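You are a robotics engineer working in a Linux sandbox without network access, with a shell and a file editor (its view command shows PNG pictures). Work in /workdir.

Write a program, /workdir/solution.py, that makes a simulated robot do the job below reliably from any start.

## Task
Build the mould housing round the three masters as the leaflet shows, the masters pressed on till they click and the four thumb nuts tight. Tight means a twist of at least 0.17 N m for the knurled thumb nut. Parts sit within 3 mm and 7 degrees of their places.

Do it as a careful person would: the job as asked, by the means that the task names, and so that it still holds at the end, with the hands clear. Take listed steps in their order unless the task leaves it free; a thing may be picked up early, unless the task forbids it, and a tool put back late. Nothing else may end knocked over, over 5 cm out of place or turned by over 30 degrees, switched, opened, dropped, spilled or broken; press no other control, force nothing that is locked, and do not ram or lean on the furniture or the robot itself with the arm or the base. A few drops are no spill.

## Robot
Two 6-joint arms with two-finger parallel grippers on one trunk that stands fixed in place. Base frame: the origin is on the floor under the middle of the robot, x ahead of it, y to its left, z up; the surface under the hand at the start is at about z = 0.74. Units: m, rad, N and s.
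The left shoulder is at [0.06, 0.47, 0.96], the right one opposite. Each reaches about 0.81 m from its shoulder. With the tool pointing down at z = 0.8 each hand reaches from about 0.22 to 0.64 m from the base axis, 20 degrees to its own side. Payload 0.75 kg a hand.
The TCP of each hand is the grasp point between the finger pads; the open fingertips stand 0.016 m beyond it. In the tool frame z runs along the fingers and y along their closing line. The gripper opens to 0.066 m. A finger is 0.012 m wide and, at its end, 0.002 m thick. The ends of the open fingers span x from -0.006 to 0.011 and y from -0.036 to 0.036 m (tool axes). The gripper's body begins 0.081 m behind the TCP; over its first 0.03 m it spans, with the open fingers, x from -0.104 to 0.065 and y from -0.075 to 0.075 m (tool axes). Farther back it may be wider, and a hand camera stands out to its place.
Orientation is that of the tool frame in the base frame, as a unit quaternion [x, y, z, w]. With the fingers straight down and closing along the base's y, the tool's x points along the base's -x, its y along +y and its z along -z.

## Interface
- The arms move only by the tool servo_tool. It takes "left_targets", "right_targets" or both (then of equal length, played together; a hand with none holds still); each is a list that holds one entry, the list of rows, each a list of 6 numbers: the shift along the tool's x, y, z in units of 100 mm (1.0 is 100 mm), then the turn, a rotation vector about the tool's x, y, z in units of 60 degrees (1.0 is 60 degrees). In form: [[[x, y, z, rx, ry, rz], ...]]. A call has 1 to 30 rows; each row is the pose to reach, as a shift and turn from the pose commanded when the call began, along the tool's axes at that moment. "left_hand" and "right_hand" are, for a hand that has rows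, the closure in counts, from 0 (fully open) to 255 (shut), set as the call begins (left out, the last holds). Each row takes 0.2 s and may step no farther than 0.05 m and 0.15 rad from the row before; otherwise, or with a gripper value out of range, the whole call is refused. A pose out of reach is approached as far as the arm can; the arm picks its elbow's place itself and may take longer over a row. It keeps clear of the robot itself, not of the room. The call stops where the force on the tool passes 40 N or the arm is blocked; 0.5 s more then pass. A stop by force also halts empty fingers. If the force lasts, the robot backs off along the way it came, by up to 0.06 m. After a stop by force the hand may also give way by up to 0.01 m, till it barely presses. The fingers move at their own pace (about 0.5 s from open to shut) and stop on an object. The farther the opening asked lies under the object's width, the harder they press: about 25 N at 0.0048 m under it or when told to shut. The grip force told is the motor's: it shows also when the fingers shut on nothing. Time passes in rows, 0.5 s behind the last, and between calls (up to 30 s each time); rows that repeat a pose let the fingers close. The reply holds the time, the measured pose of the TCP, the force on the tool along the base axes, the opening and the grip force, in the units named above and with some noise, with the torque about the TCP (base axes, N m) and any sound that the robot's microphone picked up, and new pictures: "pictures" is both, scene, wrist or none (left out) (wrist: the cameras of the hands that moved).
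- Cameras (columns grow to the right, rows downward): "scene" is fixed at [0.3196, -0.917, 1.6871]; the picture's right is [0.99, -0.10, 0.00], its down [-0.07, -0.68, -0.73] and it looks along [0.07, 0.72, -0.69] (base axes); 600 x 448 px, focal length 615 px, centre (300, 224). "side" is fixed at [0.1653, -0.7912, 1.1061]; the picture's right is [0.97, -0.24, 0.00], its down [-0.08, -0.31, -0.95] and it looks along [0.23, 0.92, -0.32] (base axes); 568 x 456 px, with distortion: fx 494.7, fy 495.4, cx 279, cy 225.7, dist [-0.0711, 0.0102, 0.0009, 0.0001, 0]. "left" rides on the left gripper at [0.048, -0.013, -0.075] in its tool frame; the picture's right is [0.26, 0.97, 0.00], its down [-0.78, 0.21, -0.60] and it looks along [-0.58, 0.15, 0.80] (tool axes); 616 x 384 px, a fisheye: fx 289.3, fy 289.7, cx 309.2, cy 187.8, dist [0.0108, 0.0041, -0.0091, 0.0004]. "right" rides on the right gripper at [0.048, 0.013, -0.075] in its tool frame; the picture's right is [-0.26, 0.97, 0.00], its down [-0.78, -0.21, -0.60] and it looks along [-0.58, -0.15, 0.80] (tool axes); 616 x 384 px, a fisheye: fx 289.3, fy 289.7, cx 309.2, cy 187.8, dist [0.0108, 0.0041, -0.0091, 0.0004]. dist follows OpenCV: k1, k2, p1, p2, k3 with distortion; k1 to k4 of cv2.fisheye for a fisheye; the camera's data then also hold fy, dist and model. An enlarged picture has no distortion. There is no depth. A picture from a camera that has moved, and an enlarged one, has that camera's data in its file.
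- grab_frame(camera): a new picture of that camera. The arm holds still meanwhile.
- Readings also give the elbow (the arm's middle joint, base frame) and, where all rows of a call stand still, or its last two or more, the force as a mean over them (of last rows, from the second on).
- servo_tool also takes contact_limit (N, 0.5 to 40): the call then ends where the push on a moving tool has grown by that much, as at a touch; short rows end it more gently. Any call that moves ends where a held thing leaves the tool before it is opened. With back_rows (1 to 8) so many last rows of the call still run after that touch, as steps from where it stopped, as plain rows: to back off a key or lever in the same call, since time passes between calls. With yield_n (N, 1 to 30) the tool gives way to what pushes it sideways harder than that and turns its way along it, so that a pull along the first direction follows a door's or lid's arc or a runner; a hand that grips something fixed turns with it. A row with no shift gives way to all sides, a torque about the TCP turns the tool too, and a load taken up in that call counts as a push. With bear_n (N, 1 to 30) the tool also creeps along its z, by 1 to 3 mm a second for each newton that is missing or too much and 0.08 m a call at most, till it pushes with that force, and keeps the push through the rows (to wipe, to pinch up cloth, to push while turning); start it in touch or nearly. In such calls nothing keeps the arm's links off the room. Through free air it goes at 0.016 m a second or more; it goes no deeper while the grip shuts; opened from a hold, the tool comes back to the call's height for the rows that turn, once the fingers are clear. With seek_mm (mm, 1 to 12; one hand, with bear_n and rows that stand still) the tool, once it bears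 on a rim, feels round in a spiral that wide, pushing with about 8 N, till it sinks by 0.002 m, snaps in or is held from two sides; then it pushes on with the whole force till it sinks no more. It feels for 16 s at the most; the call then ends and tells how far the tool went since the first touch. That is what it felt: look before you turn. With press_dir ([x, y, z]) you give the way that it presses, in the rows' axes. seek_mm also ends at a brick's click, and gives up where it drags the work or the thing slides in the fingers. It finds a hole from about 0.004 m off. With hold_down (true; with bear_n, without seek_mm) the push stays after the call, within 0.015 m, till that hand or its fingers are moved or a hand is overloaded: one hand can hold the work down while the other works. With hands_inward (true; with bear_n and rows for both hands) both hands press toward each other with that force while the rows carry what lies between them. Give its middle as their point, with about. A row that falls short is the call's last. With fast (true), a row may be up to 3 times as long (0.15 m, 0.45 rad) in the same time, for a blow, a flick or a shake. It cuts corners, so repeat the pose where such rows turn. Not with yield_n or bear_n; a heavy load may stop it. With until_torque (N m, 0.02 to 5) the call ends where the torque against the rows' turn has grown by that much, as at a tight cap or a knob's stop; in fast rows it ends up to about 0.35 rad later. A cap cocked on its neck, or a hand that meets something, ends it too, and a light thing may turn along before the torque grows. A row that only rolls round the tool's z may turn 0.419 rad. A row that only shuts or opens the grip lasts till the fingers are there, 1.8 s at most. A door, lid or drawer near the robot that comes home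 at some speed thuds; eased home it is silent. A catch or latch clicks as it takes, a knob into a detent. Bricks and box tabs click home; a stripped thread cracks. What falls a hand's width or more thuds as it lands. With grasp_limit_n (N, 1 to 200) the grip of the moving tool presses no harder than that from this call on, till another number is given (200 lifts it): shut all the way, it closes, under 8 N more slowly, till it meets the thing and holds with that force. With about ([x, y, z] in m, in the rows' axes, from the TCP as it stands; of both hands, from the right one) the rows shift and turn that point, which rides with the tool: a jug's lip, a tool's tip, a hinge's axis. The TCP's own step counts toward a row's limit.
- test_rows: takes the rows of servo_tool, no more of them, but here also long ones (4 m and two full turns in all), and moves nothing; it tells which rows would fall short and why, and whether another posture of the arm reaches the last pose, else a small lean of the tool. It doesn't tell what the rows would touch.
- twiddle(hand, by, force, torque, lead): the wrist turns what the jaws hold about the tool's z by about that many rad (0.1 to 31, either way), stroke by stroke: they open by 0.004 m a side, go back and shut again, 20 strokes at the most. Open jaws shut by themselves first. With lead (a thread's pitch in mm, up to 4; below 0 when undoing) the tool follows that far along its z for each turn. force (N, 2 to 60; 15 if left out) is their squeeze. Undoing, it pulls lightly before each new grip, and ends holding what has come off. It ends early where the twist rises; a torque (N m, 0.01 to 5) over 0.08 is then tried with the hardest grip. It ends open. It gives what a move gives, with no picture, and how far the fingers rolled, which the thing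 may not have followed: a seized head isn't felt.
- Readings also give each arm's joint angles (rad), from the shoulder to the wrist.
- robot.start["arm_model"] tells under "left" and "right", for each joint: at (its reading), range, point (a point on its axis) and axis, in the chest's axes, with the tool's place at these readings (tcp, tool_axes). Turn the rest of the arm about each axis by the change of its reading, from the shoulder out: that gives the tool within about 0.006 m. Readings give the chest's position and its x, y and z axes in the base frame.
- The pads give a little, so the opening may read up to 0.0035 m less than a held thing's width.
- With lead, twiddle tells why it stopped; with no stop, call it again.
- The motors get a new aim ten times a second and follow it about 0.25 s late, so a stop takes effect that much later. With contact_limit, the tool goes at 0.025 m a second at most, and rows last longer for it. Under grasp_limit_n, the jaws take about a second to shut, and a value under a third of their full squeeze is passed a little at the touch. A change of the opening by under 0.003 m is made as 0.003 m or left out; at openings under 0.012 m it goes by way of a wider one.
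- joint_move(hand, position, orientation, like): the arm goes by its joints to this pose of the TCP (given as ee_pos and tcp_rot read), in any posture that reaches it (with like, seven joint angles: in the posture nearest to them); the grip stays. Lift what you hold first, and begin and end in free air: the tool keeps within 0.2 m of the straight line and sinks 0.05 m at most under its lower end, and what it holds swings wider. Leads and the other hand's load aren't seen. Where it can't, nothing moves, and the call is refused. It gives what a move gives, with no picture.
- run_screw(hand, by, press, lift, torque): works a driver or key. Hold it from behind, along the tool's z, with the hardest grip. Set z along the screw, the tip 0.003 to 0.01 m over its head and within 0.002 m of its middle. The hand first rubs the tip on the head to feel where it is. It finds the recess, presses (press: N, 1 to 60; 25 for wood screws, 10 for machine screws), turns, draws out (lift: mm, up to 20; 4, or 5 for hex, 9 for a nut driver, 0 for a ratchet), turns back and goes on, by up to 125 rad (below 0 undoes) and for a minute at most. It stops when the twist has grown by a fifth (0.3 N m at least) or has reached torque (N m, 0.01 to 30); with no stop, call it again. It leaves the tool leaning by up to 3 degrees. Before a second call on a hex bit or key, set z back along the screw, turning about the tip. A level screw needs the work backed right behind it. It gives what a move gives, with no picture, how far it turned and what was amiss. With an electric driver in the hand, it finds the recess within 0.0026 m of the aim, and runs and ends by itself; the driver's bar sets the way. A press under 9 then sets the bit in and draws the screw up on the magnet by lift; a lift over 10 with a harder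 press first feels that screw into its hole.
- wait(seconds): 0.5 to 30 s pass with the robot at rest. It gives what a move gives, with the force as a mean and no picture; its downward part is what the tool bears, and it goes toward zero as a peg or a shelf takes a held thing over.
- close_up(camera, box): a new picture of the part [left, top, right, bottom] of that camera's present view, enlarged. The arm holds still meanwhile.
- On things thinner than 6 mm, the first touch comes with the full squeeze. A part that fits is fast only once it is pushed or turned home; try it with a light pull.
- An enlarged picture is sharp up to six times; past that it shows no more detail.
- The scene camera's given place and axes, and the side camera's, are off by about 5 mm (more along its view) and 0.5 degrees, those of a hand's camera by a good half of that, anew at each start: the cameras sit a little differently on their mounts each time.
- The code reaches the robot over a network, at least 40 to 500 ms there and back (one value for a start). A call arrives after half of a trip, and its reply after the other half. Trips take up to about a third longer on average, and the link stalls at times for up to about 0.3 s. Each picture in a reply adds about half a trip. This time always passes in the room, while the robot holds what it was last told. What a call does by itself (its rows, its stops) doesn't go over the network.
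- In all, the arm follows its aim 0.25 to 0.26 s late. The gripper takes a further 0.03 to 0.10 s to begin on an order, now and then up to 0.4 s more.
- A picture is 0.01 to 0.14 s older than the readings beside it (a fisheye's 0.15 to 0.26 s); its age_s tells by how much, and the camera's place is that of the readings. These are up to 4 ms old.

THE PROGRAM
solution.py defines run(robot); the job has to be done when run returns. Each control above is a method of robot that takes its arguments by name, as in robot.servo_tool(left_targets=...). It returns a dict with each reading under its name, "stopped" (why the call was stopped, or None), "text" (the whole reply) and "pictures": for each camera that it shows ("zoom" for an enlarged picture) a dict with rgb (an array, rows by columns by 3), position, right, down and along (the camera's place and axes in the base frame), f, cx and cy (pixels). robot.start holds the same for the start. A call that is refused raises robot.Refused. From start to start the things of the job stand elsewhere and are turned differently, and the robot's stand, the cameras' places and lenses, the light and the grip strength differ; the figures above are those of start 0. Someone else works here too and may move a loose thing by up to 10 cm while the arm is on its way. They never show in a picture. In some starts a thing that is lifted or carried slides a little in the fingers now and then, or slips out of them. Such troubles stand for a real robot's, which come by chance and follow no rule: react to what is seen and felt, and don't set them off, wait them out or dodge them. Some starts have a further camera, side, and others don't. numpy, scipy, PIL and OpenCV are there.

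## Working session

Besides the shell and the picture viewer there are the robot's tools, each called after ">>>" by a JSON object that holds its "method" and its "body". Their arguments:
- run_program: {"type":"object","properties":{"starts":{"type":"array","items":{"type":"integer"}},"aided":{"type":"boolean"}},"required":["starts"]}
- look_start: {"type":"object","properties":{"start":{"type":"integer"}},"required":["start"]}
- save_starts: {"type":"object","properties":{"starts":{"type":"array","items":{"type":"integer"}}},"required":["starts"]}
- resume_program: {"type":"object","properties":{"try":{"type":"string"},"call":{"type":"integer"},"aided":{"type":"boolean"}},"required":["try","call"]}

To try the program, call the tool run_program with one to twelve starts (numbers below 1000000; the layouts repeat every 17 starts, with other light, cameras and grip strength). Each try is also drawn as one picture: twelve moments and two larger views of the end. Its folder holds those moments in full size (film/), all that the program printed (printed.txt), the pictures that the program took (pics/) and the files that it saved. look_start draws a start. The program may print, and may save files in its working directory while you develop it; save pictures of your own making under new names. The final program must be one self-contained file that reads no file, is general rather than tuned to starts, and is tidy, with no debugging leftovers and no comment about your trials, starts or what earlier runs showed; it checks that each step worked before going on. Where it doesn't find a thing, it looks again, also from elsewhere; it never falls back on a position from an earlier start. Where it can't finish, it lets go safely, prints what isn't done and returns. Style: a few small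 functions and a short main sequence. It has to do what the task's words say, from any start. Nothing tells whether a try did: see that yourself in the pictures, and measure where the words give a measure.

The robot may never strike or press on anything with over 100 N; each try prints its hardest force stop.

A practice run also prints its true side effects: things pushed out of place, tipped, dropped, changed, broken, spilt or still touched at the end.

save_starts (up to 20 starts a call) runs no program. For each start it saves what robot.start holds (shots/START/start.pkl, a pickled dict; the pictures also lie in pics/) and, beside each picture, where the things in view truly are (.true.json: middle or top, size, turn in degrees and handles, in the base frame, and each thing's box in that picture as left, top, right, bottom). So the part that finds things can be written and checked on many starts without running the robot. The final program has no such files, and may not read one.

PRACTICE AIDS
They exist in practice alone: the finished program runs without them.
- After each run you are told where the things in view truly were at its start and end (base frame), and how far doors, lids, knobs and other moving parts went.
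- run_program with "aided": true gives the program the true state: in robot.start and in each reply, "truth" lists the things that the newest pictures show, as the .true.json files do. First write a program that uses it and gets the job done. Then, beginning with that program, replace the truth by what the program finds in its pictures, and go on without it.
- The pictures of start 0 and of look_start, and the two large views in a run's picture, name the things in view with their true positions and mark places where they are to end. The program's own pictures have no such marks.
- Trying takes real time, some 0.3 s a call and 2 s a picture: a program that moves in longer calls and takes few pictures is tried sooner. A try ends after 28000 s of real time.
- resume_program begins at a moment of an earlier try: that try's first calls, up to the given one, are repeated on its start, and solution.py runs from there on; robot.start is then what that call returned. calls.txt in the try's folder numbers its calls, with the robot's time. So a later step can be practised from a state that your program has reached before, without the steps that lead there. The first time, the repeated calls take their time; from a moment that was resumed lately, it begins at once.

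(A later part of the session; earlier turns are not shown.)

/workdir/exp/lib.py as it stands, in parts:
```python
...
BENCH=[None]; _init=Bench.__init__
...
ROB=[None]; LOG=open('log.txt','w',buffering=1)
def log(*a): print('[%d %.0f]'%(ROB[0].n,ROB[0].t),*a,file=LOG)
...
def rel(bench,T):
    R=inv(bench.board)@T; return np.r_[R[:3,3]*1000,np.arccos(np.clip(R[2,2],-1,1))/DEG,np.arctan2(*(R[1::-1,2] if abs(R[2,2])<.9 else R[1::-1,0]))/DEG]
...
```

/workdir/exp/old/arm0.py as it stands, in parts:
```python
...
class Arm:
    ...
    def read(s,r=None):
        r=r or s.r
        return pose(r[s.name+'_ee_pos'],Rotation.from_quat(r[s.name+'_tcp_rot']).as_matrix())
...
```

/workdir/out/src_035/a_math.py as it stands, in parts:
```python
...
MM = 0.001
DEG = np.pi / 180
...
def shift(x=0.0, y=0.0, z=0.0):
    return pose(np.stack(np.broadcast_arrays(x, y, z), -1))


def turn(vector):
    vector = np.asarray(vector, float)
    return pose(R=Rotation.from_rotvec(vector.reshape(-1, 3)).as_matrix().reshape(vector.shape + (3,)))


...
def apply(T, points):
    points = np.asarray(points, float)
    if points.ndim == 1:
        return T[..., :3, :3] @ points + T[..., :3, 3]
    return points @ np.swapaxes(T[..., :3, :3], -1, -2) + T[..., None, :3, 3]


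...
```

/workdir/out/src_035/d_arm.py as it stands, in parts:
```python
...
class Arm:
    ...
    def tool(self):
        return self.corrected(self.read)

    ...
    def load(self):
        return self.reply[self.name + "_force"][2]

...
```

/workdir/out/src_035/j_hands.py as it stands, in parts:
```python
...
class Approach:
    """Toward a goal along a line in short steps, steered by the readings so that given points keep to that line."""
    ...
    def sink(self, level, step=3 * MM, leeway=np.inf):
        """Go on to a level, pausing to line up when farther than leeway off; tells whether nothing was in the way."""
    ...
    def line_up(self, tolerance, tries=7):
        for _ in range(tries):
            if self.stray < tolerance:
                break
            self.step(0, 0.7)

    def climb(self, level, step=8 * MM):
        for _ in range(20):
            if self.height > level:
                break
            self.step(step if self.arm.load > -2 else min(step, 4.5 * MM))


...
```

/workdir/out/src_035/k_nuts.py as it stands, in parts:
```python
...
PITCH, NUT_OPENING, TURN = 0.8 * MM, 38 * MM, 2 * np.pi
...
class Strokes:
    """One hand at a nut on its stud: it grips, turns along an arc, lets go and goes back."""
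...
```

View /workdir/out/t.jpg

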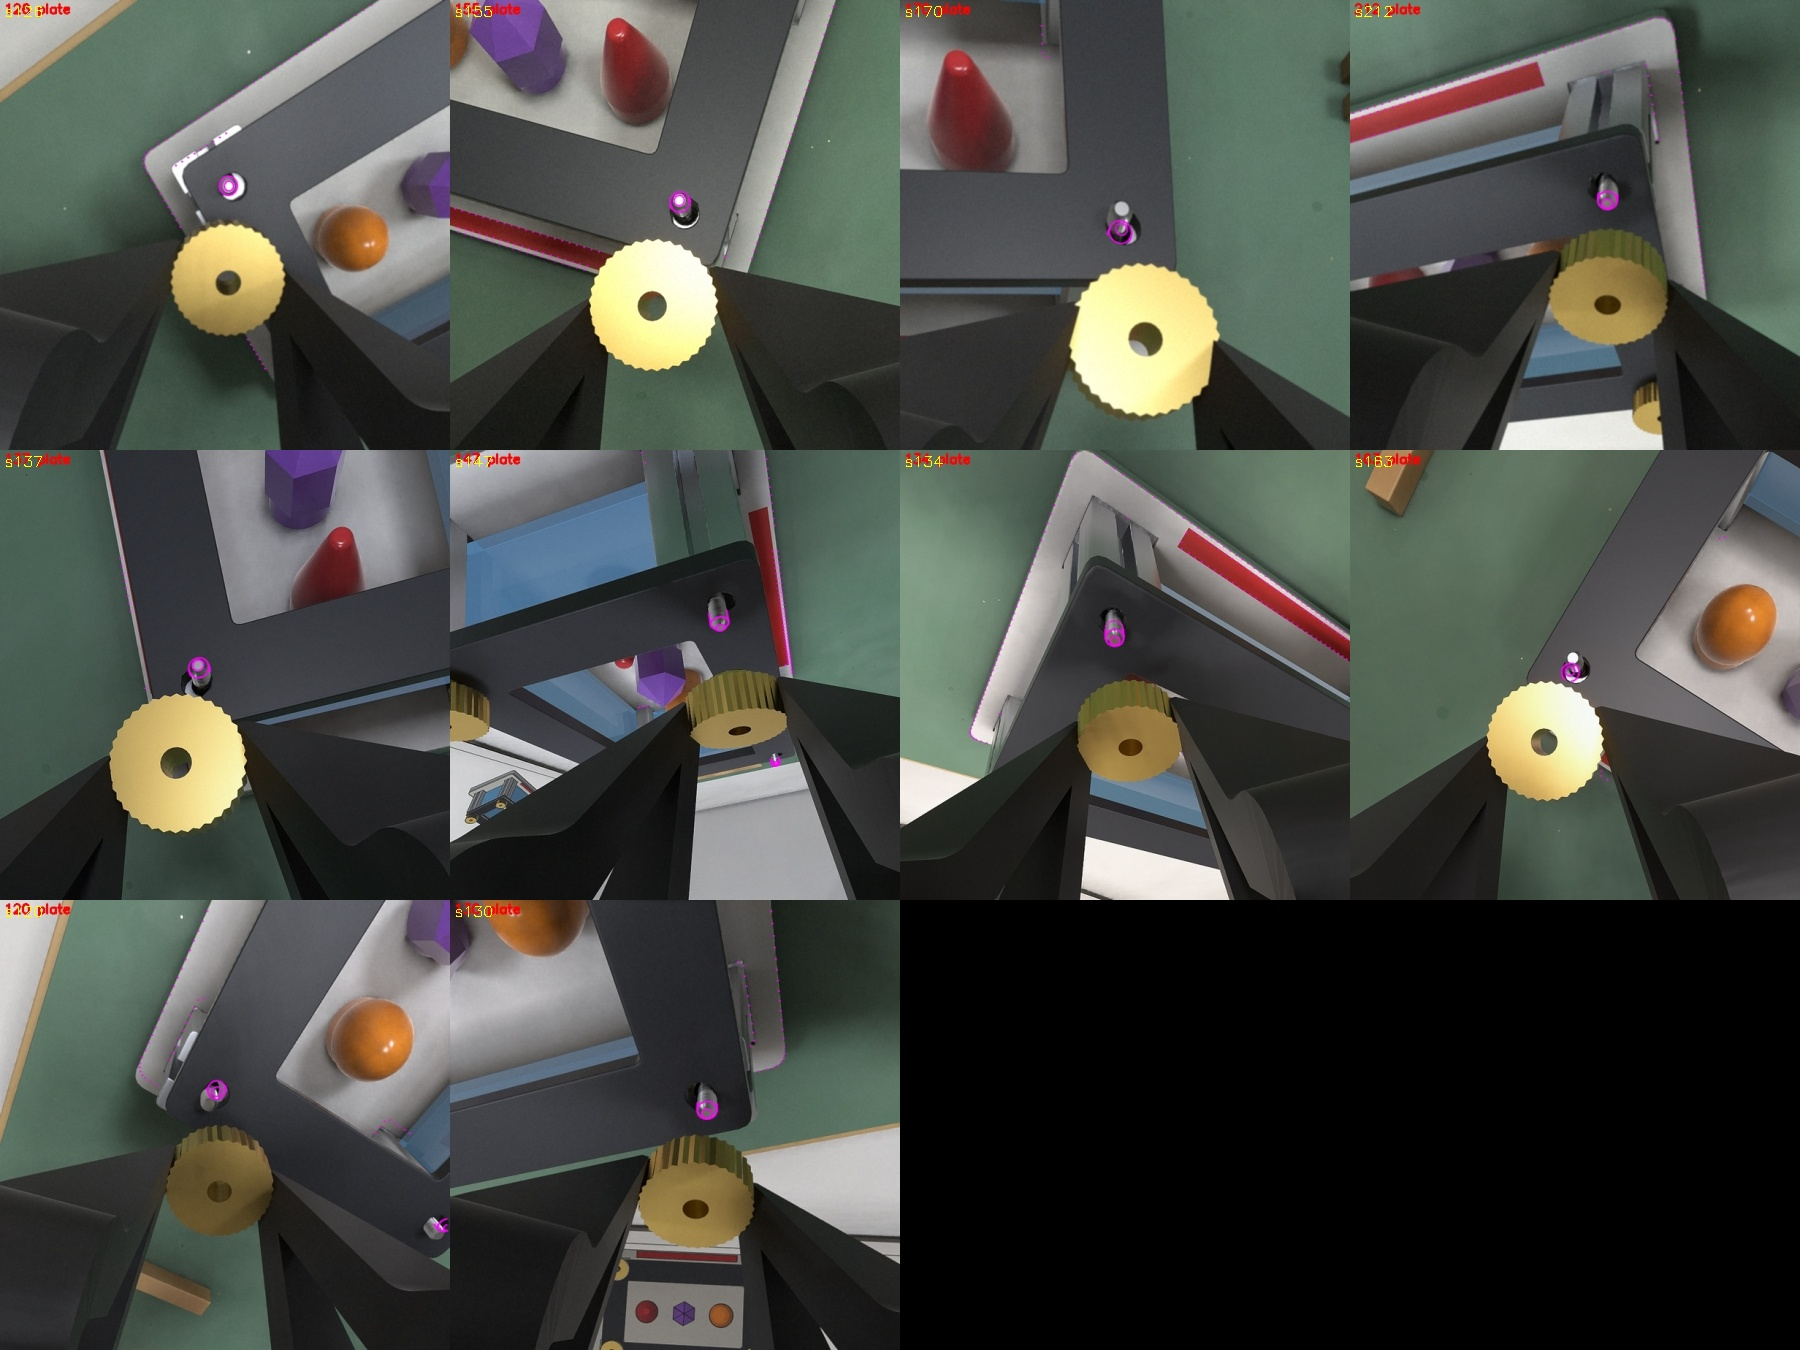

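```bash
cd /workdir && cat > /tmp/a.py <<'E'
import sys; sys.argv=['x','033,035']; __name__='y'
exec(open('/workdir/dev/rel.py').read())
from collections import Counter
print(Counter((r[0][:3],r[5].split()[0]) for r in rows))
for d,slot,lean,gate,end,res,seq in rows:
    pre=[s for s in seq if s[0]<=end]
    touches=[]; k0=0
    for k,s in enumerate(pre):
        if s[2]>1.9:
            stall=[q for q in pre[k0:k] if q[3]<pre[k-1][3]+.45]
            if stall: touches.append('h%.1f (%.1f,%.1f)>(%.1f,%.1f)'%(pre[k-1][3],*stall[0][4],*stall[-1][4]))
            k0=k+1
    if len(touches)>1 or 'BAD' in res: print(d,slot,'ln',lean,res,' ; '.join(touches))
E
python3 /tmp/a.py
```

```text
Counter({('035', 'ok'): 47, ('033', 'ok'): 37, ('035', 'BAD'): 11, ('033', 'BAD'): 5, ('033', 'retry'): 3, ('035', 'retry'): 1})
033_start71 12 ln 29 BAD 0.06 h0.0 (1.4,0.6)>(1.5,0.6) ; h0.0 (0.0,-1.2)>(0.7,1.0) ; h0.1 (-0.2,-0.2)>(1.7,1.3) ; h-0.0 (-1.1,-1.4)>(1.0,1.1)
033_start74 15 ln 29 ok 0.70 h0.5 (0.3,0.8)>(0.4,1.2) ; h0.4 (-1.1,-0.4)>(-0.5,0.6)
033_start75 12 ln 15 ok 0.68 h2.6 (0.9,0.5)>(1.1,0.8) ; h1.8 (-0.1,-0.4)>(0.2,-0.2)
033_start75 13 ln 15 BAD 0.68 h-0.6 (-0.8,0.8)>(-0.3,0.5)
033_start77 13 ln 15 ok 0.68 h0.8 (1.2,-1.0)>(1.6,-1.0) ; h0.5 (0.2,0.0)>(0.1,0.1)
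033_start78 12 ln 40 BAD 0.55 h0.9 (0.1,-0.3)>(0.4,-0.4)
033_start82 14 ln 14 ok 0.72 h2.0 (0.5,-0.7)>(1.2,0.2) ; h2.1 (1.1,0.1)>(0.7,0.1)
033_start84 15 ln 36 BAD 0.19 h0.2 (-0.1,0.2)>(0.4,0.2)
033_start84 15 ln 39 BAD 0.25 h1.9 (0.4,0.0)>(0.5,-0.0)
035_start101 13 ln 14 BAD 0.23 h2.3 (0.3,-0.1)>(2.1,-1.0)
035_start101 13 ln 15 ok 0.65 h0.8 (-1.3,1.1)>(2.5,-1.7) ; h0.1 (2.9,0.4)>(3.0,0.5)
035_start101 14 ln 30 BAD 0.10 h3.8 (0.6,0.9)>(0.0,0.6)
035_start101 14 ln 39 BAD 0.10 h3.9 (0.2,-0.2)>(1.1,-1.4)
035_start101 14 ln 39 ok 0.49 h2.0 (2.5,0.4)>(0.8,1.0) ; h1.9 (0.6,1.2)>(0.6,0.4)
035_start101 15 ln 14 BAD 0.01 h2.3 (0.5,-1.1)>(0.1,-0.5)
035_start85 13 ln 30 BAD 0.29 h2.0 (0.7,0.3)>(0.9,0.1)
035_start85 15 ln 30 ok 0.63 h2.6 (3.2,1.0)>(2.8,0.8) ; h2.2 (-0.2,-1.1)>(0.3,-0.6)
035_start87 14 ln 29 ok 0.74 h0.2 (1.5,0.6)>(1.3,0.4) ; h0.1 (0.8,-0.0)>(0.2,-0.1)
035_start90 14 ln 29 retry h4.8 (0.5,-0.1)>(0.6,-0.3) ; h4.8 (0.3,0.2)>(0.3,-0.1) ; h4.7 (-0.4,0.7)>(0.2,-0.7) ; h5.0 (-0.7,1.4)>(-0.1,-0.9)
035_start90 14 ln 41 BAD 0.19 h1.7 (-1.1,-0.5)>(1.0,1.4) ; h1.9 (-0.0,0.3)>(0.0,0.7)
035_start90 14 ln 40 BAD 0.29 h1.2 (-0.4,0.3)>(1.2,2.4)
035_start90 14 ln 0 ok 0.71 h-1.6 (1.5,-0.6)>(1.5,-0.2) ; h-1.1 (1.4,-0.3)>(0.0,-0.3)
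035_start92 15 ln 29 ok 0.73 h1.3 (0.6,1.1)>(0.8,1.2) ; h1.0 (-0.3,0.2)>(-0.3,0.2)
035_start96 14 ln 15 BAD 0.36 h2.9 (-1.6,-1.4)>(1.1,1.0) ; h3.1 (-0.5,-0.9)>(0.5,0.8)
035_start96 15 ln 31 BAD 0.18 h2.1 (0.7,-0.3)>(1.4,1.1)
035_start99 13 ln 0 BAD 0.33 h2.3 (1.4,-1.3)>(-0.1,-0.4)
035_start99 13 ln 15 BAD 0.36 h2.0 (-0.4,0.4)>(1.3,-0.7)
035_start99 13 ln 18 ok 0.49 h2.7 (1.2,2.0)>(1.5,1.8) ; h2.6 (1.3,1.9)>(1.3,1.2) ; h2.7 (1.0,1.3)>(0.4,0.7)
```

```bash
cd /workdir && cat src/c_vision.py src/d_arm.py
```

```text
# ---------------------------------------------------------------- pictures

class View:
    """A picture and its camera; T takes the camera's axes (right, down, along) to the base frame."""

    def __init__(self, picture):
        self.rgb = picture["rgb"]
        axes = np.c_[picture["right"], picture["down"], picture["along"]]
        self.T = pose(picture["position"], Rotation.from_matrix(axes).as_matrix())
        self.focal = np.array([picture["f"], picture.get("fy", picture["f"])])
        self.centre = np.array([picture["cx"], picture["cy"]]) - 0.5
        self.fisheye = picture.get("model") == "fisheye"
        self.dist = picture.get("dist", np.zeros(4))
        self.size = np.array(self.rgb.shape[1::-1])
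        self.screens, self.slopes = [], {}

    def bend(self, a):
        k = self.dist
        if self.fisheye:
            return a * (1 + a ** 2 * (k[0] + a ** 2 * (k[1] + a ** 2 * (k[2] + a ** 2 * k[3]))))
        return a * (1 + a ** 2 * (k[0] + a ** 2 * k[1]))

    def project(self, points):
        """Pixels of points given in the camera's axes."""
        off = np.maximum(np.hypot(points[..., 0], points[..., 1]), 1e-9)
        if self.fisheye:
            a = np.minimum(np.arctan2(off, points[..., 2]), 1.4)
        else:
            a = np.minimum(off / np.maximum(points[..., 2], 1e-6), 1.7)
        return points[..., :2] * (self.bend(a) / off)[..., None] * self.focal + self.centre

    def pixels(self, points):
        return self.project(apply(inv(self.T), points))

    def rays(self, pixels):
        """Directions in the base frame in which these pixels look."""
        flat = (np.asarray(pixels, float) - self.centre) / self.focal
        bent = np.maximum(np.linalg.norm(flat, axis=-1, keepdims=True), 1e-9)
        a = bent
        for _ in range(5):
            a = a + bent - self.bend(a)
        a = a if self.fisheye else np.arctan(a)
        return np.concatenate([flat / bent * np.sin(a), np.cos(a)], -1) @ self.T[:3, :3].T

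    def ground(self, pixels, height):
        """Where the pixels' rays meet a level plane."""
        rays = self.rays(pixels)
        return self.T[:3, 3] + rays * (height - self.T[2, 3]) / np.minimum(rays[..., 2:], -1e-3)

    def inside(self, pixels, margin=3):
        return ((pixels > margin) & (pixels < self.size - 1 - margin)).all(-1)

    def sample(self, pixels, image=None):
        image = self.rgb if image is None else image
        grid = np.asarray(pixels, np.float32).reshape(len(pixels), -1, 2)
        colours = cv2.remap(image, grid, None, cv2.INTER_LINEAR, borderMode=cv2.BORDER_REPLICATE)
        return colours.reshape(pixels.shape[:-1] + image.shape[2:]).astype(np.float32)

    def shows(self, grid, screens=()):
        """Where a fine grid of points is not hidden."""
        coarse = grid[1::3, 1::3]
        seen = self.clear(coarse.reshape(-1, 3), screens, 3 * MM).reshape(coarse.shape[:2]).astype(np.uint8)
        return cv2.resize(seen, grid.shape[1::-1], interpolation=cv2.INTER_NEAREST) > 0

    def slope(self, tone, blur):
        """The gradient of a tone's level, or of the brightness."""
        if (tone, blur) not in self.slopes:
            blurred = cv2.GaussianBlur(self.rgb.astype(np.float32), (0, 0), 0.7 * blur)
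            level = tone_level(blurred, TONES[tone]) if tone else blurred.mean(2)
            self.slopes[tone, blur] = np.dstack(np.gradient(level)[::-1]) * blur
        return self.slopes[tone, blur]

    def clear(self, points, screens=(), grow=1.0 * MM):
        """Which points of the base frame are in the picture and not behind one of the screens."""
        seen = self.inside(self.pixels(points))
        for shape, T in list(screens) + self.screens:
            back = inv(T)
            seen[seen] = ~shape.hides(apply(back, self.T[:3, 3]), apply(back, points[seen]), grow)
        return seen


def tone_level(colours, tone):
    """How much of a tone the colours have, on about the scale of the grey levels."""
    r, g, b = np.moveaxis(colours, -1, 0)
    light = 40 + (r + g + b) / 3
    if tone == "white":
        return np.minimum(np.minimum(r, g), b)
    if tone == "black":
        return -1.5 * np.maximum(np.maximum(r, g), b)
    excess = {"red": r - np.maximum(g, b), "orange": r - b, "purple": (r + b) / 2 - g,
              "brass": (r + g) / 2 - b, "blue": b - r}[tone]
    return 120 * excess / light


def visible_edges(view, shape, T, screens=(), limit=500):
    """The shape's edge points that show in the view, their pixels and their outward normals there."""
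    edges, eye = shape.edges, apply(inv(T), view.T[:3, 3])
    sight = unit(eye - edges["at"])
    a, b = (sight * edges["face"]).sum(1), (sight * edges["other"]).sum(1)
    outline = (a > 0) != (b > 0)
    shows = np.choose(edges["kind"], [outline, (a > 0) | (b > 0), a > 0.1])
    shows &= np.abs((sight * edges["along"]).sum(1)) < 0.97
    edges, outline = edges[shows], outline[shows]
    shows = view.clear(apply(T, edges["at"]), screens)
    shows[shows] = ~shape.hides(eye, edges["at"][shows], -0.15 * MM)
    keep = np.flatnonzero(shows)[::int(shows.sum() // limit) + 1]
    edges = edges[keep]
    edges["tone"][~outline[keep] & (edges["kind"] == CREASE) & (edges["tone"] != 1)] = 0
    local = inv(view.T) @ T
    at = view.project(apply(local, edges["at"]))
    normal = unit(view.project(apply(local, edges["at"] + 0.1 * MM * edges["along"])) - at) @ [[0, -1], [1, 0]]
    outward = np.where((edges["kind"] == MARK)[:, None] | (edges["tone"] == 1)[:, None],
                       edges["other"], edges["face"] + edges["other"])
    outward = view.project(apply(local, edges["at"] + 0.1 * MM * outward)) - at
    return edges, at, normal * np.where((outward * normal).sum(1) < 0, -1, 1)[:, None]


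def edge_strength(view, edges, at, normal, reach):
    """Contrast across each edge point, for every pixel from -reach to reach along its normal."""
    steps = np.arange(-reach - 1, reach + 2)
    line = at[:, None] + steps[:, None] * normal[:, None]
    side = normal[:, None, ::-1] * [1, -1]
    colours = sum(view.sample(line + k * side) for k in (-1.5, 0, 1.5)) / 3
    strength = np.linalg.norm(colours[:, 2:] - colours[:, :-2], axis=2) / np.sqrt(3)
    for tone in set(edges["tone"]) - {0}:
        mine = edges["tone"] == tone
        level = tone_level(colours[mine], TONES[tone])
        strength[mine] = np.maximum(level[:, :-2] - level[:, 2:], 0)
    return strength * view.inside(line[:, 1:-1], 1)


def edge_peaks(strength, count=4):
    """Offsets and weights of the strongest steps in each row."""
    left, mid, right = strength[:, :-2], strength[:, 1:-1], strength[:, 2:]
    height = np.where((mid > left) & (mid >= right) & (mid > 4), mid, 0)
    offset = np.arange(mid.shape[1]) - mid.shape[1] // 2 + 0.5 * (right - left) / np.maximum(2 * mid - left - right, 1e-3)
    best = np.argsort(-height, 1)[:, :count]
    height = np.take_along_axis(height, best, 1)
    return np.take_along_axis(offset, best, 1), height ** 2 / (height ** 2 + 15 ** 2)


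def edge_rates(view, T, points, normal):
    """How far the edge points move along their normals for each small motion of the pose."""
    local = inv(view.T) @ T
    at = view.project(apply(local, points))
    moves = [np.broadcast_to(axis, points.shape) for axis in np.eye(3)] + [np.cross(axis, points) for axis in np.eye(3)]
    moved = view.project(apply(local, points + 1e-5 * np.array(moves)))
    return ((moved - at) * normal).sum(2).T / 1e-5


class Fit:
    """A pose found in pictures: support is the share of the edge points that were seen where expected."""

    def __init__(self, T, support=0.0, count=0, information=None):
        self.T, self.support, self.count, self.information = T, support, count, information


def fit_pose(views, shape, T, spread, screens=(), reaches=(14, 7, 4)):
    """Refine a shape's pose on its edges; spread is the doubt (6 x 6 covariance) in its own axes."""
    prior, expected = np.linalg.inv(spread), T
    for reach in reaches:
        rates, offsets, weights, tones = [], [], [], []
        for view in views:
            edges, at, normal = visible_edges(view, shape, T, screens)
            if len(edges):
                offset, weight = edge_peaks(edge_strength(view, edges, at, normal, reach))
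                rates.append(edge_rates(view, T, edges["at"], normal))
                offsets.append(offset)
                weights.append(weight)
                tones.append(edges["tone"])
        if sum(map(len, rates)) < 12:
            return Fit(expected, information=prior)
        rates, offsets, weights, tones = map(np.concatenate, (rates, offsets, weights, tones))
        drift, step = to_vector(inv(expected) @ T), np.zeros(6)
        for width in np.geomspace(reach / 2.5, max(reach / 8, 0.6), 7):
            miss = offsets - (rates @ step)[:, None]
            share = weights * np.exp(-0.5 * (miss / width) ** 2)
            share /= share.sum(1, keepdims=True) + 0.1
            trust = share.sum(1) / (2.5 * width) ** 2
            information = rates.T @ (rates * trust[:, None])
            pull = rates.T @ (share * offsets).sum(1) / (2.5 * width) ** 2
            step = np.linalg.solve(information + prior, pull - prior @ drift)
        T = T @ from_vector(step)
    leeway = np.maximum(0.3 * MM * np.linalg.norm(rates[:, :3], axis=1), 1)[:, None]
    found = (weights * np.exp(-0.5 * ((offsets - (rates @ step)[:, None]) / leeway) ** 2)).max(1)
    support = np.average(found, weights=np.where((tones == 0) & (leeway[:, 0] > 1), 0.3, 1))
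    return Fit(T, support, len(rates), information)


def slid(views, shape, T, slides, blur, screens=()):
    """How well a shape's edges match after the best of some shifts, and its pose then."""
    score, count = np.zeros(len(slides)), 20
    for view in views:
        edges, at, normal = visible_edges(view, shape, T, screens, 150)
        offsets = view.pixels(T[:3, 3] + slides) - view.pixels(T[:3, 3])
        count += len(edges)
        for tone in set(edges["tone"]):
            mine = edges["tone"] == tone
            pixels = at[mine] + offsets[:, None]
            fall = -(view.sample(pixels, view.slope(tone, blur)) * normal[mine]).sum(2)
            score += (np.clip(fall if tone else 0.6 * abs(fall), 0, 20 if tone else 10) * view.inside(pixels)).sum(1)
    return score.max() / count, pose(slides[score.argmax()]) @ T


def nudged(view, shape, guesses, reach):
    """The guess whose edges match best when it is slid across the picture by up to reach pixels."""
    stride, middle = max(reach // 18, 2), guesses[0][:3, 3]
    rays = view.rays(view.pixels(middle) + np.mgrid[-reach:reach + 1:stride, -reach:reach + 1:stride].reshape(2, -1).T)
    slides = view.T[:3, 3] + rays * np.linalg.norm(middle - view.T[:3, 3]) - middle
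    return best_of(slid([view], shape, T, slides, stride) for T in guesses)[1]


# ---------------------------------------------------------------- arms

UPPER_ARM, ELBOW_OFFSET, FOREARM, HAND = 0.3, 0.05955, 0.3, 0.19975
JOINT_LOW = np.array([-2.9, -1.7, 0.33, -2.7, 0.2, -2.95])
JOINT_HIGH = np.array([2.9, 1.25, 3.0, 2.7, 2.12, 2.95])
FRICTION = np.array([[4, 2, 9, 3, 3, 4], [0, 22, 0, 0, 0, 0]]) * 1e-3
WEIGHT = np.array([[0, 2, -6, 0, -2, 0], [0, -52, 0, 0, 0, 0]]) * 1e-3
STIFFNESS = np.array([43, 265, 227, 10.4, 37, 10.4])
OPENING, SIDE_LIMIT, CAMERA_MOUNT = 66 * MM, 0.56, np.array([48.2, -12.8, -74.6]) * MM


def forward(shoulder, q):
    """Tool pose at these six joint angles."""
    q = np.moveaxis(q, -1, 0)
    elbow = pose(shoulder) @ rot_z(q[0]) @ rot_y(q[1]) @ shift(ELBOW_OFFSET, 0, UPPER_ARM)
    wrist = elbow @ rot_y(q[2]) @ rot_z(q[3]) @ shift(z=FOREARM)
    return wrist @ rot_y(q[4]) @ rot_z(q[5]) @ shift(z=HAND)


def backward(shoulder, T):
    """Joint angles for a tool pose, with the elbow up."""
    x, y, z = np.moveaxis(T[..., :3, 3] - HAND * T[..., :3, 2] - shoulder, -1, 0)
    upper, slant = np.hypot(ELBOW_OFFSET, UPPER_ARM), np.arctan2(ELBOW_OFFSET, UPPER_ARM)
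    bend = np.arccos(np.clip((x * x + y * y + z * z - upper ** 2 - FOREARM ** 2) / (2 * upper * FOREARM), -1, 1))
    waist = np.arctan2(y, x)
    lift = np.arctan2(np.hypot(x, y), z) - np.arctan2(FOREARM * np.sin(bend), upper + FOREARM * np.cos(bend)) - slant
    R = inv(rot_z(waist) @ rot_y(lift + bend + slant)) @ T
    return np.stack([waist, lift, bend + slant, np.arctan2(R[..., 1, 2], R[..., 0, 2]),
                     np.arccos(np.clip(R[..., 2, 2], -1, 1)), np.arctan2(R[..., 2, 1], -R[..., 2, 0])], -1)


def corrected(shoulder, T, errors):
    """Where the tool truly is at a reading, given the errors of the joints' zeros and of the shoulder's place."""
    return forward(shoulder + errors[6:], backward(shoulder, T) + errors[:6])


def hand_down(p, roll=0.0, lean=0.0, heading=0.0):
    """The tool pointing down, its camera toward the robot; then rolled, and leaned toward a heading."""
    return pose(p) @ rot_z(heading) @ rot_y(-lean) @ rot_z(roll - heading) @ rot_y(np.pi)


class Arm:
    """One arm. All poses are true ones: the readings and commands are corrected by the joints' offsets."""

    def __init__(self, bench, name):
        self.bench, self.robot, self.name = bench, bench.robot, name
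        self.side = 1 if name == "left" else -1
        self.shoulder = np.array([0.06, 0.47 * self.side, 0.96])
        self.errors, self.droop, self.held, self.hold = np.zeros(9), np.zeros(6), None, None
        self.take(self.robot.start)
        self.aim, self.adrift, self.unlucky = self.read, True, []
        self.lens = View(self.robot.start["pictures"][name])
        self.eye = inv(self.read) @ self.lens.T
        self.mount = pose(CAMERA_MOUNT * (1, self.side, 1), self.eye[:3, :3])
        self.bias = pose((self.read - self.lens.T @ inv(self.mount))[:3, 3])

    def listen(self, reply):
        for line in reply["text"].splitlines():
            self.bench.sounds += re.findall("snap|click|pop", line) if line.startswith("heard") else []

    def take(self, reply):
        turned = Rotation.from_quat(reply[self.name + "_tcp_rot"]).as_matrix()
        self.reply, self.read = reply, pose(reply[self.name + "_ee_pos"], turned)
        self.listen(reply)

    def corrected(self, T):
        return corrected(self.shoulder, T, self.errors)

    @property
    def tool(self):
        return self.corrected(self.read)

    @property
    def target(self):
        return self.corrected(self.aim)

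    @property
    def width(self):
        return self.reply[self.name + "_width"]

    @property
    def load(self):
        return self.reply[self.name + "_force"][2]

    @property
    def holding(self):
        return self.held is not None and self.width > 0.35 * self.held.kind.widths.min()

    @property
    def fingers(self):
        return finger_shape(round(self.width / 2 / MM))

    def joints(self, T):
        return backward(self.shoulder + self.errors[6:], T) - self.errors[:6]

    def slack(self, T):
        """How far the joints stay from their limits, and the wrist from the table's side; below zero is out of reach."""
        q = self.joints(T)
        beside = SIDE_LIMIT - abs(T[..., 1, 3] - HAND * T[..., 1, 2])
        return np.minimum(np.minimum(q - JOINT_LOW, JOINT_HIGH - q).min(-1), 10 * beside)

    def play(self, poses, opening=None, fast=False):
        """Command a run of poses, one for each row; tells whether it ran to its end."""
        options = {"fast": True} if fast else {}
        if opening is not None:
            options[self.name + "_hand"] = int(round(255 * np.clip(1 - opening / OPENING, 0, 1)))
        stops = np.r_[[self.aim], forward(self.shoulder, self.joints(np.reshape(poses, (-1, 4, 4))))]
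        steps, angles = gap(stops[:-1], stops[1:])
        counts = np.maximum(steps / 0.048, angles / (0.44 if fast else 0.145)).astype(int) + 1
        aims = np.concatenate([between(a, b, np.arange(1, n + 1) / n) for a, b, n in zip(stops, stops[1:], counts)])
        for part in np.array_split(aims, (len(aims) + 20) // 21):
            rows = to_vector(inv(self.aim) @ part) / np.repeat([0.1, np.pi / 3], 3)
            self.take(self.robot.servo_tool(**{self.name + "_targets": [rows.tolist()]}, **options))
            if self.reply["stopped"]:
                for arm in self.bench.arms:
                    arm.take(self.reply)
                    arm.aim, arm.adrift = arm.read, True
                return False
            self.aim = part[-1]
        return True

    def drive(self, joints, opening=None, fast=False):
        return self.play(forward(self.shoulder + self.errors[6:], joints + self.errors[:6]), opening, fast)

    def follow(self, poses, opening=None, rest=1, free=True, fast=False):
        """Go through poses, commanding each joint ahead by as much as friction and weight hold it back."""
        q = self.joints(np.r_[[self.tool], poses])
        reach = np.hypot(*(poses[:, :3, 3] - HAND * poses[:, :3, 2] - self.shoulder)[:, :2].T)[:, None]
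        friction, weight = (base + reach * rate for base, rate in (FRICTION, WEIGHT))
        sense = np.tanh(np.diff(q, axis=0) / 0.004)
        ahead = q[1:] + friction * sense + weight + self.droop
        done = self.drive(np.r_[ahead, ahead[[-1] * rest]], opening, fast)
        if done and free and len(poses) > 4:
            self.droop += np.clip(q[-1] - self.joints(self.tool), -0.01, 0.01) * (0, 0.3, 0.3, 0, 0.2, 0)
        return done

    def rates(self, point):
        """How a point on the tool moves, and how the tool turns, for each joint."""
        tool = self.tool
        moved = forward(self.shoulder + self.errors[6:], self.joints(tool) + self.errors[:6] + 1e-6 * np.eye(6))
        return np.c_[apply(moved, point) - apply(tool, point), to_vector(moved @ inv(tool))[:, 3:]].T / 1e-6

    def grip(self, opening):
        return self.play(self.target, opening)

    def zero(self):
        """Make the commanded pose a known one."""
        turned = Rotation.from_matrix(self.aim[:3, :3]).as_quat()
        self.take(self.robot.joint_move(hand=self.name, position=self.aim[:3, 3].tolist(), orientation=turned.tolist(),
                                        like=list(self.reply[self.name + "_joint angles"])))
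        self.adrift = False

    def way(self, start, end, step=0.04, angle=0.13):
        """Poses along the even motion of all joints from one pose to another."""
        shoulder = self.shoulder + self.errors[6:]
        q = backward(shoulder, np.array([start, end]))
        count = 1
        while True:
            poses = forward(shoulder, np.linspace(q[0], q[1], count + 1))
            steps, angles = gap(poses[:-1], poses[1:])
            excess = max(steps.max() / step, angles.max() / angle)
            if excess <= 1:
                return poses[1:]
            count = int(np.ceil(count * excess))

    def view(self, reply, camera):
        """A picture with the camera's true place and the fingers before it; it also tells how far the arm has crept."""
        view = View(reply["pictures"][camera])
        self.read = self.bias @ view.T @ inv(self.mount)
        self.listen(reply)
        view.read, view.T, view.screens = self.read, self.tool @ self.eye, [(self.fingers, self.tool)]
        return view

    def look(self, points=None, margin=12):
        """A picture, enlarged round the points if some are given."""
        if points is None:
            return self.view(self.robot.grab_frame(camera=self.name), self.name)
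        pixels = np.clip(self.lens.project(apply(inv(self.tool @ self.eye), points)), 0, self.lens.size)
        distance = np.linalg.norm(np.mean(points, 0) - (self.tool @ self.eye)[:3, 3])
        half = np.clip(max(np.ptp(pixels, axis=0).max() / 2 + margin, 13 / distance), 55, 170)
        middle = np.clip((pixels.min(0) + pixels.max(0)) / 2, half, self.lens.size - half)
        box = [int(edge) for edge in np.r_[middle - half, middle + half]]
        return self.view(self.robot.close_up(camera=self.name, box=box), "zoom")
```

```bash
cd /workdir && cat mkx.sh && python3 - <<'E'
import pickle
for s in (95,87,101,90,92):
    S=pickle.load(open(f'runs/035_start{s}/state12.pkl','rb')); print(s,S['n'])
E
ls shots/0/pics; python3 -c "
import json;d=json.load(open('shots/0/pics/000_scene.true.json'));print(json.dumps(d)[:900])"; awk '/=== slot 12/,/=== slot 13/' runs/035_start95/log.txt | cut -c1-150; grep -n "turn" runs/035_start95/steps.txt | sed -n 44,56p
```

```text
#!/bin/bash
# ./mkx.sh exp/file.py ["python statements appended"]
cd /workdir; cat src/[a-p]*.py exp/lib.py $1 > solution.py; echo "$2" >> solution.py; python3 -m py_compile solution.py && echo built
95 1034
87 990
101 1032
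90 851
92 870
000_left.json
000_left.png
000_left.true.json
000_right.json
000_right.png
000_right.true.json
000_scene.json
000_scene.png
000_scene.true.json
000_side.json
000_side.png
000_side.true.json
{"time_s": 0.0, "things": [{"name": "slotted corner post", "centre": [0.373, 0.266, 0.775], "size": [0.024, 0.024, 0.048], "yaw": -26.0, "tilt": 0, "foot_top_z": [0.751, 0.799], "box": [270, 148, 283, 172]}, {"name": "slotted corner post", "centre": [0.422, 0.323, 0.775], "size": [0.024, 0.024, 0.048], "yaw": -89.0, "tilt": 0, "foot_top_z": [0.751, 0.799], "box": [289, 134, 300, 156]}, {"name": "slotted corner post", "centre": [0.337, 0.173, 0.775], "size": [0.024, 0.024, 0.048], "yaw": -44.0, "tilt": 0, "foot_top_z": [0.751, 0.799], "box": [255, 173, 270, 198]}, {"name": "slotted corner post", "centre": [0.256, 0.027, 0.752], "size": [0.024, 0.024, 0.048], "yaw": 28.0, "tilt": 90, "foot_top_z": [0.74, 0.764], "box": [216, 232, 241, 248]}, {"name": "long acrylic wall", "centre": [0.55, -0.185, 0.773], "size": [0.136, 0.004, 0.044], "yaw": -90.0, "tilt": 0, "foot_top_z": [0.751, 0.795], "
[1034 1227] === slot 12 nut
[1034 1227]  plan nut [-177.  -88.   -6.    0.   62.]  cost 4.3 left angle 40 w 25 cpu 118
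[1036 1233]    101 nut  fit [-177.6  -88.4   -5.2    0.2   61.6] sup 0.52 73 change [-0.1  0.1  0.4 -0.2 -0.  -0. ]
[1050 1245]    102 nut held fit [-177.1  -88.4   29.4    0.7  166.4] sup 0.57 67 change [-0.6  0.1 -0.2  0.2 -0.9 -0.1]
[1050 1245]    seat left lean 41 [ 45.  -75.   62.1]
[1052 1248]    103 nut held fit [ 17.8 -60.6  82.3   0.3 150.3] sup 0.63 67 change [ 0.   0.   0.   0.2  0.1 -0. ]
[1053 1248]    104 byframe [ -0.7   0.9  47.5   0.1 179.7] sup 0.74 52
[1053 1248]    105 plate [-1.   0.9 -0.   0.   0. ] sup 0.69 78
[1061 1256]     gate h 2.6 stray 0.40 load 0.7 w 22.4
[1067 1261]     end h 1.1 stray 0.71 load 3.7 w 22.1
[1075 1266]    106 byframe [  0.9   0.5  47.5   0.1 179.5] sup 0.44 163
[1075 1266]    107 plate [ 0.3  0.5 -0.   0.   0.3] sup 0.63 85
[1076 1266]    108 nut  fit [ 45.3 -75.   62.7   0.  150.3] sup 0.57 73 change [-0.1  0.8  0.6  0.   0.   0. ]
[1087 1294]     hold [-53.8  37.9   5.6] h -0.4 stray 5.31 load 16.7 w 0.0
[1089 1294]    109 byframe [  0.3   0.1  47.5   0.1 179.9] sup 0.52 393
[1089 1294]    110 plate [-0.1 -2.8 -0.1  0.   0. ] sup 0.50 144
[1090 1294]    111 nut  fit [ 44.6 -75.9  62.2   0.4   0.6] sup 0.72 96 change [-1.3 -0.  -0.5 -0.2  0.3  0. ]
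[1096 1300]    112 nut  fit [ 45.1 -75.1  62.2   0.3   0.6] sup 0.66 103 change [ 0.5  0.8  0.1 -0.  -0.1  0. ]
[1120 1348]    113 nut  fit [ 46.  -74.9  61.2   0.3   0.6] sup 0.67 103 change [ 0.9  0.1 -0.3 -0.  -0.   0. ]
[1145 1395]    114 nut  fit [ 45.4 -75.4  60.2   0.2   0.6] sup 0.67 103 change [-0.6 -0.5 -0.1  0.1 -0.1  0. ]
[1177 1448]    115 nut  fit [ 45.6 -75.8  59.1   0.3   0.6] sup 0.67 103 change [ 0.2 -0.3 -0.4 -0.1  0.   0. ]
[1208 1501]    116 nut  fit [ 44.2 -76.2  58.    0.1   0.6] sup 0.65 103 change [-1.3 -0.4 -0.3  0.2 -0.1 -0. ]
[1236 1551]    117 nut  fit [ 44.  -77.5  57.1   0.2   0.6] sup 0.67 87 change [-0.3 -1.3 -0.1 -0.1  0.1  0. ]
[1254 1580]    TIGHT idle 0.110: 7 16 -3 2 27 30 turned 1996 right span 40 lean 48
[1257 1583]    118 nut  fit [ 43.9 -78.4  57.8   0.3   0.6] sup 0.72 88 change [-0.1 -0.9  1.1  0.1  0.2 -0. ]
[1259 1587] === slot 13 nut
748:[1231]    turn 1760 at 40 [ 1.3 -1.   0.4  0.3  0.2 -0.4] Mv 0.11 w 22.4 ff 32 F [-10.6 -13.1   3.8] hold 15
751:[1234]    turn 1800 at 40 [ 2.  -0.9 -0.6  0.3  0.1 -0.3] Mv 0.15 w 22.4 ff 32 F [-6.3 -9.   0.8] hold 15
755:[1239]    turn 1840 at 40 [ 0.6 -0.2 -0.9  0.2  0.2 -0.1] Mv 0.12 w 22.4 ff 32 F [-7.3 -9.5  1.6] hold 15
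758:[1242]    turn 1880 at 40 [ 1.2 -0.   0.6  0.3 -0.1 -0.3] Mv 0.08 w 22.4 ff 32 F [-11.6 -13.5   4.1] hold 15
762:[1246]    turn 1920 at 40 [ 0.8 -0.5 -0.6  0.6 -0.   0.3] Mv 0.18 w 22.4 ff 32 F [-5.  -6.5  0.5] hold 15
765:[1249]    turn 1960 at 40 [ 0.5 -0.4 -0.2 -0.1 -0.   0.3] Mv 0.27 w 23.8 ff 32 F [ -7.8 -10.7   2.3] hold 15
767:[1251]    turn 1969 at 9 [-0.4 -0.7 -0.6  0.  -0.1  0.1] Mv 0.08 w 23.2 ff 32 F [12.3  8.7 -1.6] hold 15
768:[1252]    turn 1978 at 18 [-0.7 -1.  -0.6  0.  -0.1 -0.1] Mv 0.13 w 22.1 ff 32 F [12.6  8.5 -1.4] hold 14
769:[1253]    turn 1987 at 27 [-1.1 -1.4 -0.6 -0.3 -0.2  0.2] Mv 0.38 w 22.4 ff 32 F [-11.7 -11.7   2.7] hold 15
770:[1254]    turn 1996 at 36 [-1.  -0.8 -0.5 -0.7  0.3  0.3] Mv 0.41 w 22.4 ff 32 F [-15.8 -17.4   5.8] hold 14
797:[1315]    turn 102 at 102 [-0.3 -1.8  2.5  0.1 -0.  -0.4] Mv 0.10 w 22.4 ff 32 F [-16.3   5.7   4.3] hold 16
799:[1317]    turn 205 at 102 [-0.6 -2.8  1.5  0.1 -0.3 -0.7] Mv 0.10 w 22.4 ff 32 F [-13.3   4.1   1.6] hold 17
801:[1319]    turn 308 at 102 [-0.9 -2.7  1.1  0.  -0.1 -0.4] Mv 0.12 w 23.2 ff 32 F [-14.2   4.1   3.1] hold 16
```

```bash
cd /workdir && cat > exp/q1.py <<'E'

def nut_truth(bench,arm,thing):
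    r=bench.robot.grab_frame(camera='scene'); tr=[t for t in (r.get('truth') or []) if 'nut' in t['name']]
    if not tr or min(np.linalg.norm(t['centre']-thing.T[:3,3]) for t in tr)>.03:
        r=bench.robot.grab_frame(camera=arm.name); tr=[t for t in (r.get('truth') or []) if 'nut' in t['name']]
    if not tr: return None
    t=min(tr,key=lambda t:np.linalg.norm(t['centre']-thing.T[:3,3])); return t['centre'],'tilt',t['tilt'],'yaw',t['yaw'],t.get('foot_top_z')
def probe_all(approach):
    arm=approach.arm; bench=BENCH[0]; goal=approach.goal; thing=arm.held
    for off in OFFS:
        a=Approach(arm,shift(off[0]*MM,off[1]*MM)@goal,approach.points); n0=ROB[0].n
        a.climb(3.2*MM,2.5*MM); h0=a.height; a.line_up(.5*MM)
        rec=[]; st=a.step
        def step(rise,gain=.6):
            if rise>0:
                thing.T=arm.tool@arm.hold; log('  PROBE',off,'from %.1f'%(h0*1000),'h %.2f load %.1f'%(a.height*1000,arm.load),'at',(apply(arm.tool,a.focus)-apply(goal,a.focus))[:2]*1000,'calls',ROB[0].n-n0,nut_truth(bench,arm,thing),'|',' '.join(rec[-7:]))
            st(rise,gain); rec.append('%.1f/%.1f/%.0f'%(a.height*1000,a.stray*1000,arm.load))
        a.step=step; free=a.sink(-4.3*MM,1.5*MM,.8*MM); a.step=st
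        log('     after: free',free,'h %.2f load %.1f'%(a.height*1000,arm.load))
    return True
onto_stud=probe_all
_turn=Strokes.turn
def turn_logged(self,angle):
    t=_turn(self,angle)
    if self.slot.turned>4.4*TURN: log('   T %.0f at %.0f twist %.2f w %.1f'%(self.slot.turned/DEG,self.at/DEG,t,self.arm.width*1000),nut_truth(self.bench,self.arm,self.thing))
    return t
Strokes.turn=turn_logged
_tighten=Strokes.tighten
def tighten_more(self):
    _tighten(self)
    for k in range(EXTRA): self.turn(9*DEG)
Strokes.tighten=tighten_more
E
./mkx.sh exp/q1.py "RESUME='035_start95/state12.pkl'; LAST=12; MAXTROUBLE=0; EXTRA=20; OFFS=[(4,0),(2.5,0),(1.5,0),(0,0),(-1.5,0),(-2.5,0),(-4,0),(0,4),(0,2.5),(0,1.5),(0,0),(0,-1.5),(0,-2.5),(0,-4),(0,0)]"
```

```text
built
```

>>> {"method": "resume_program", "body": {"try": "035_start95", "call": 1034, "aided": true}}

```text
start 95: the program ran to its end; ended at 1598 s after 463 calls; force stops 0; side effects: none; picture: runs/036_start95/film.png
truly, at the start (base frame, m): slotted corner post middle [0.429, 0.287, 0.775], turned 68.0 degrees; slotted corner post middle [0.365, 0.237, 0.764], turned 160.0 degrees; slotted corner post middle [0.429, 0.422, 0.775], turned 147.0 degrees; slotted corner post middle [0.463, 0.471, 0.752], turned -153.0 degrees; long acrylic wall middle [0.65, -0.135, 0.773], turned -90.0 degrees; long acrylic wall middle [0.595, -0.135, 0.773], turned -90.0 degrees; short acrylic wall middle [0.54, -0.135, 0.773], turned -90.0 degrees; short acrylic wall middle [0.485, -0.135, 0.773], turned -90.0 degrees; black clamp frame middle [0.61, 0.32, 0.766], turned -90.0 degrees; orange egg master middle [0.441, 0.027, 0.763], turned -76.0 degrees; purple crystal master middle [0.438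, 0.085, 0.762], turned -78.0 degrees; red cone master middle [0.435, 0.13, 0.769], turned -90.0 degrees; knurled thumb nut middle [0.393, 0.001, 0.757], turned -31.0 degrees; knurled thumb nut middle [0.45, -0.098, 0.757], turned 81.0 degrees; knurled thumb nut middle [0.509, -0.295, 0.746], turned 7.0 degrees; knurled thumb nut middle [0.451, -0.222, 0.757], turned 158.0 degrees
truly, at the end (base frame, m): slotted corner post middle [0.525, 0.018, 0.784], turned 180.0 degrees; slotted corner post middle [0.615, 0.017, 0.784], turned 92.0 degrees; slotted corner post middle [0.615, 0.166, 0.784], turned 90.0 degrees; slotted corner post middle [0.526, 0.166, 0.784], turned -90.0 degrees; long acrylic wall middle [0.526, 0.092, 0.785], turned 90.0 degrees; long acrylic wall middle [0.615, 0.091, 0.785], turned 90.0 degrees; short acrylic wall middle [0.57, 0.017, 0.785], turned 179.0 degrees; short acrylic wall middle [0.571, 0.166, 0.785], turned 180.0 degrees; black clamp frame middle [0.57, 0.092, 0.811], turned -91.0 degrees; orange egg master middle [0.57, 0.132, 0.78], turned -103.0 degrees; purple crystal master middle [0.57, 0.092, 0.781], turned 89.0 degrees; red cone master middle [0.57, 0.052, 0.781], turned -59.0 degrees; knurled thumb nut middle [0.624, 0.011, 0.821], turned -54.0 degrees; knurled thumb nut middle [0.45, -0.098, 0.757], turned 81.0 degrees; knurled thumb nut middle [0.509, -0.295, 0.746], turned 7.0 degrees; knurled thumb nut middle [0.451, -0.222, 0.757], turned 158.0 degrees
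Mishap: the nut is not seen in its place
GAVE UP at 12
calls 1497 time 1598 cpu 7
```

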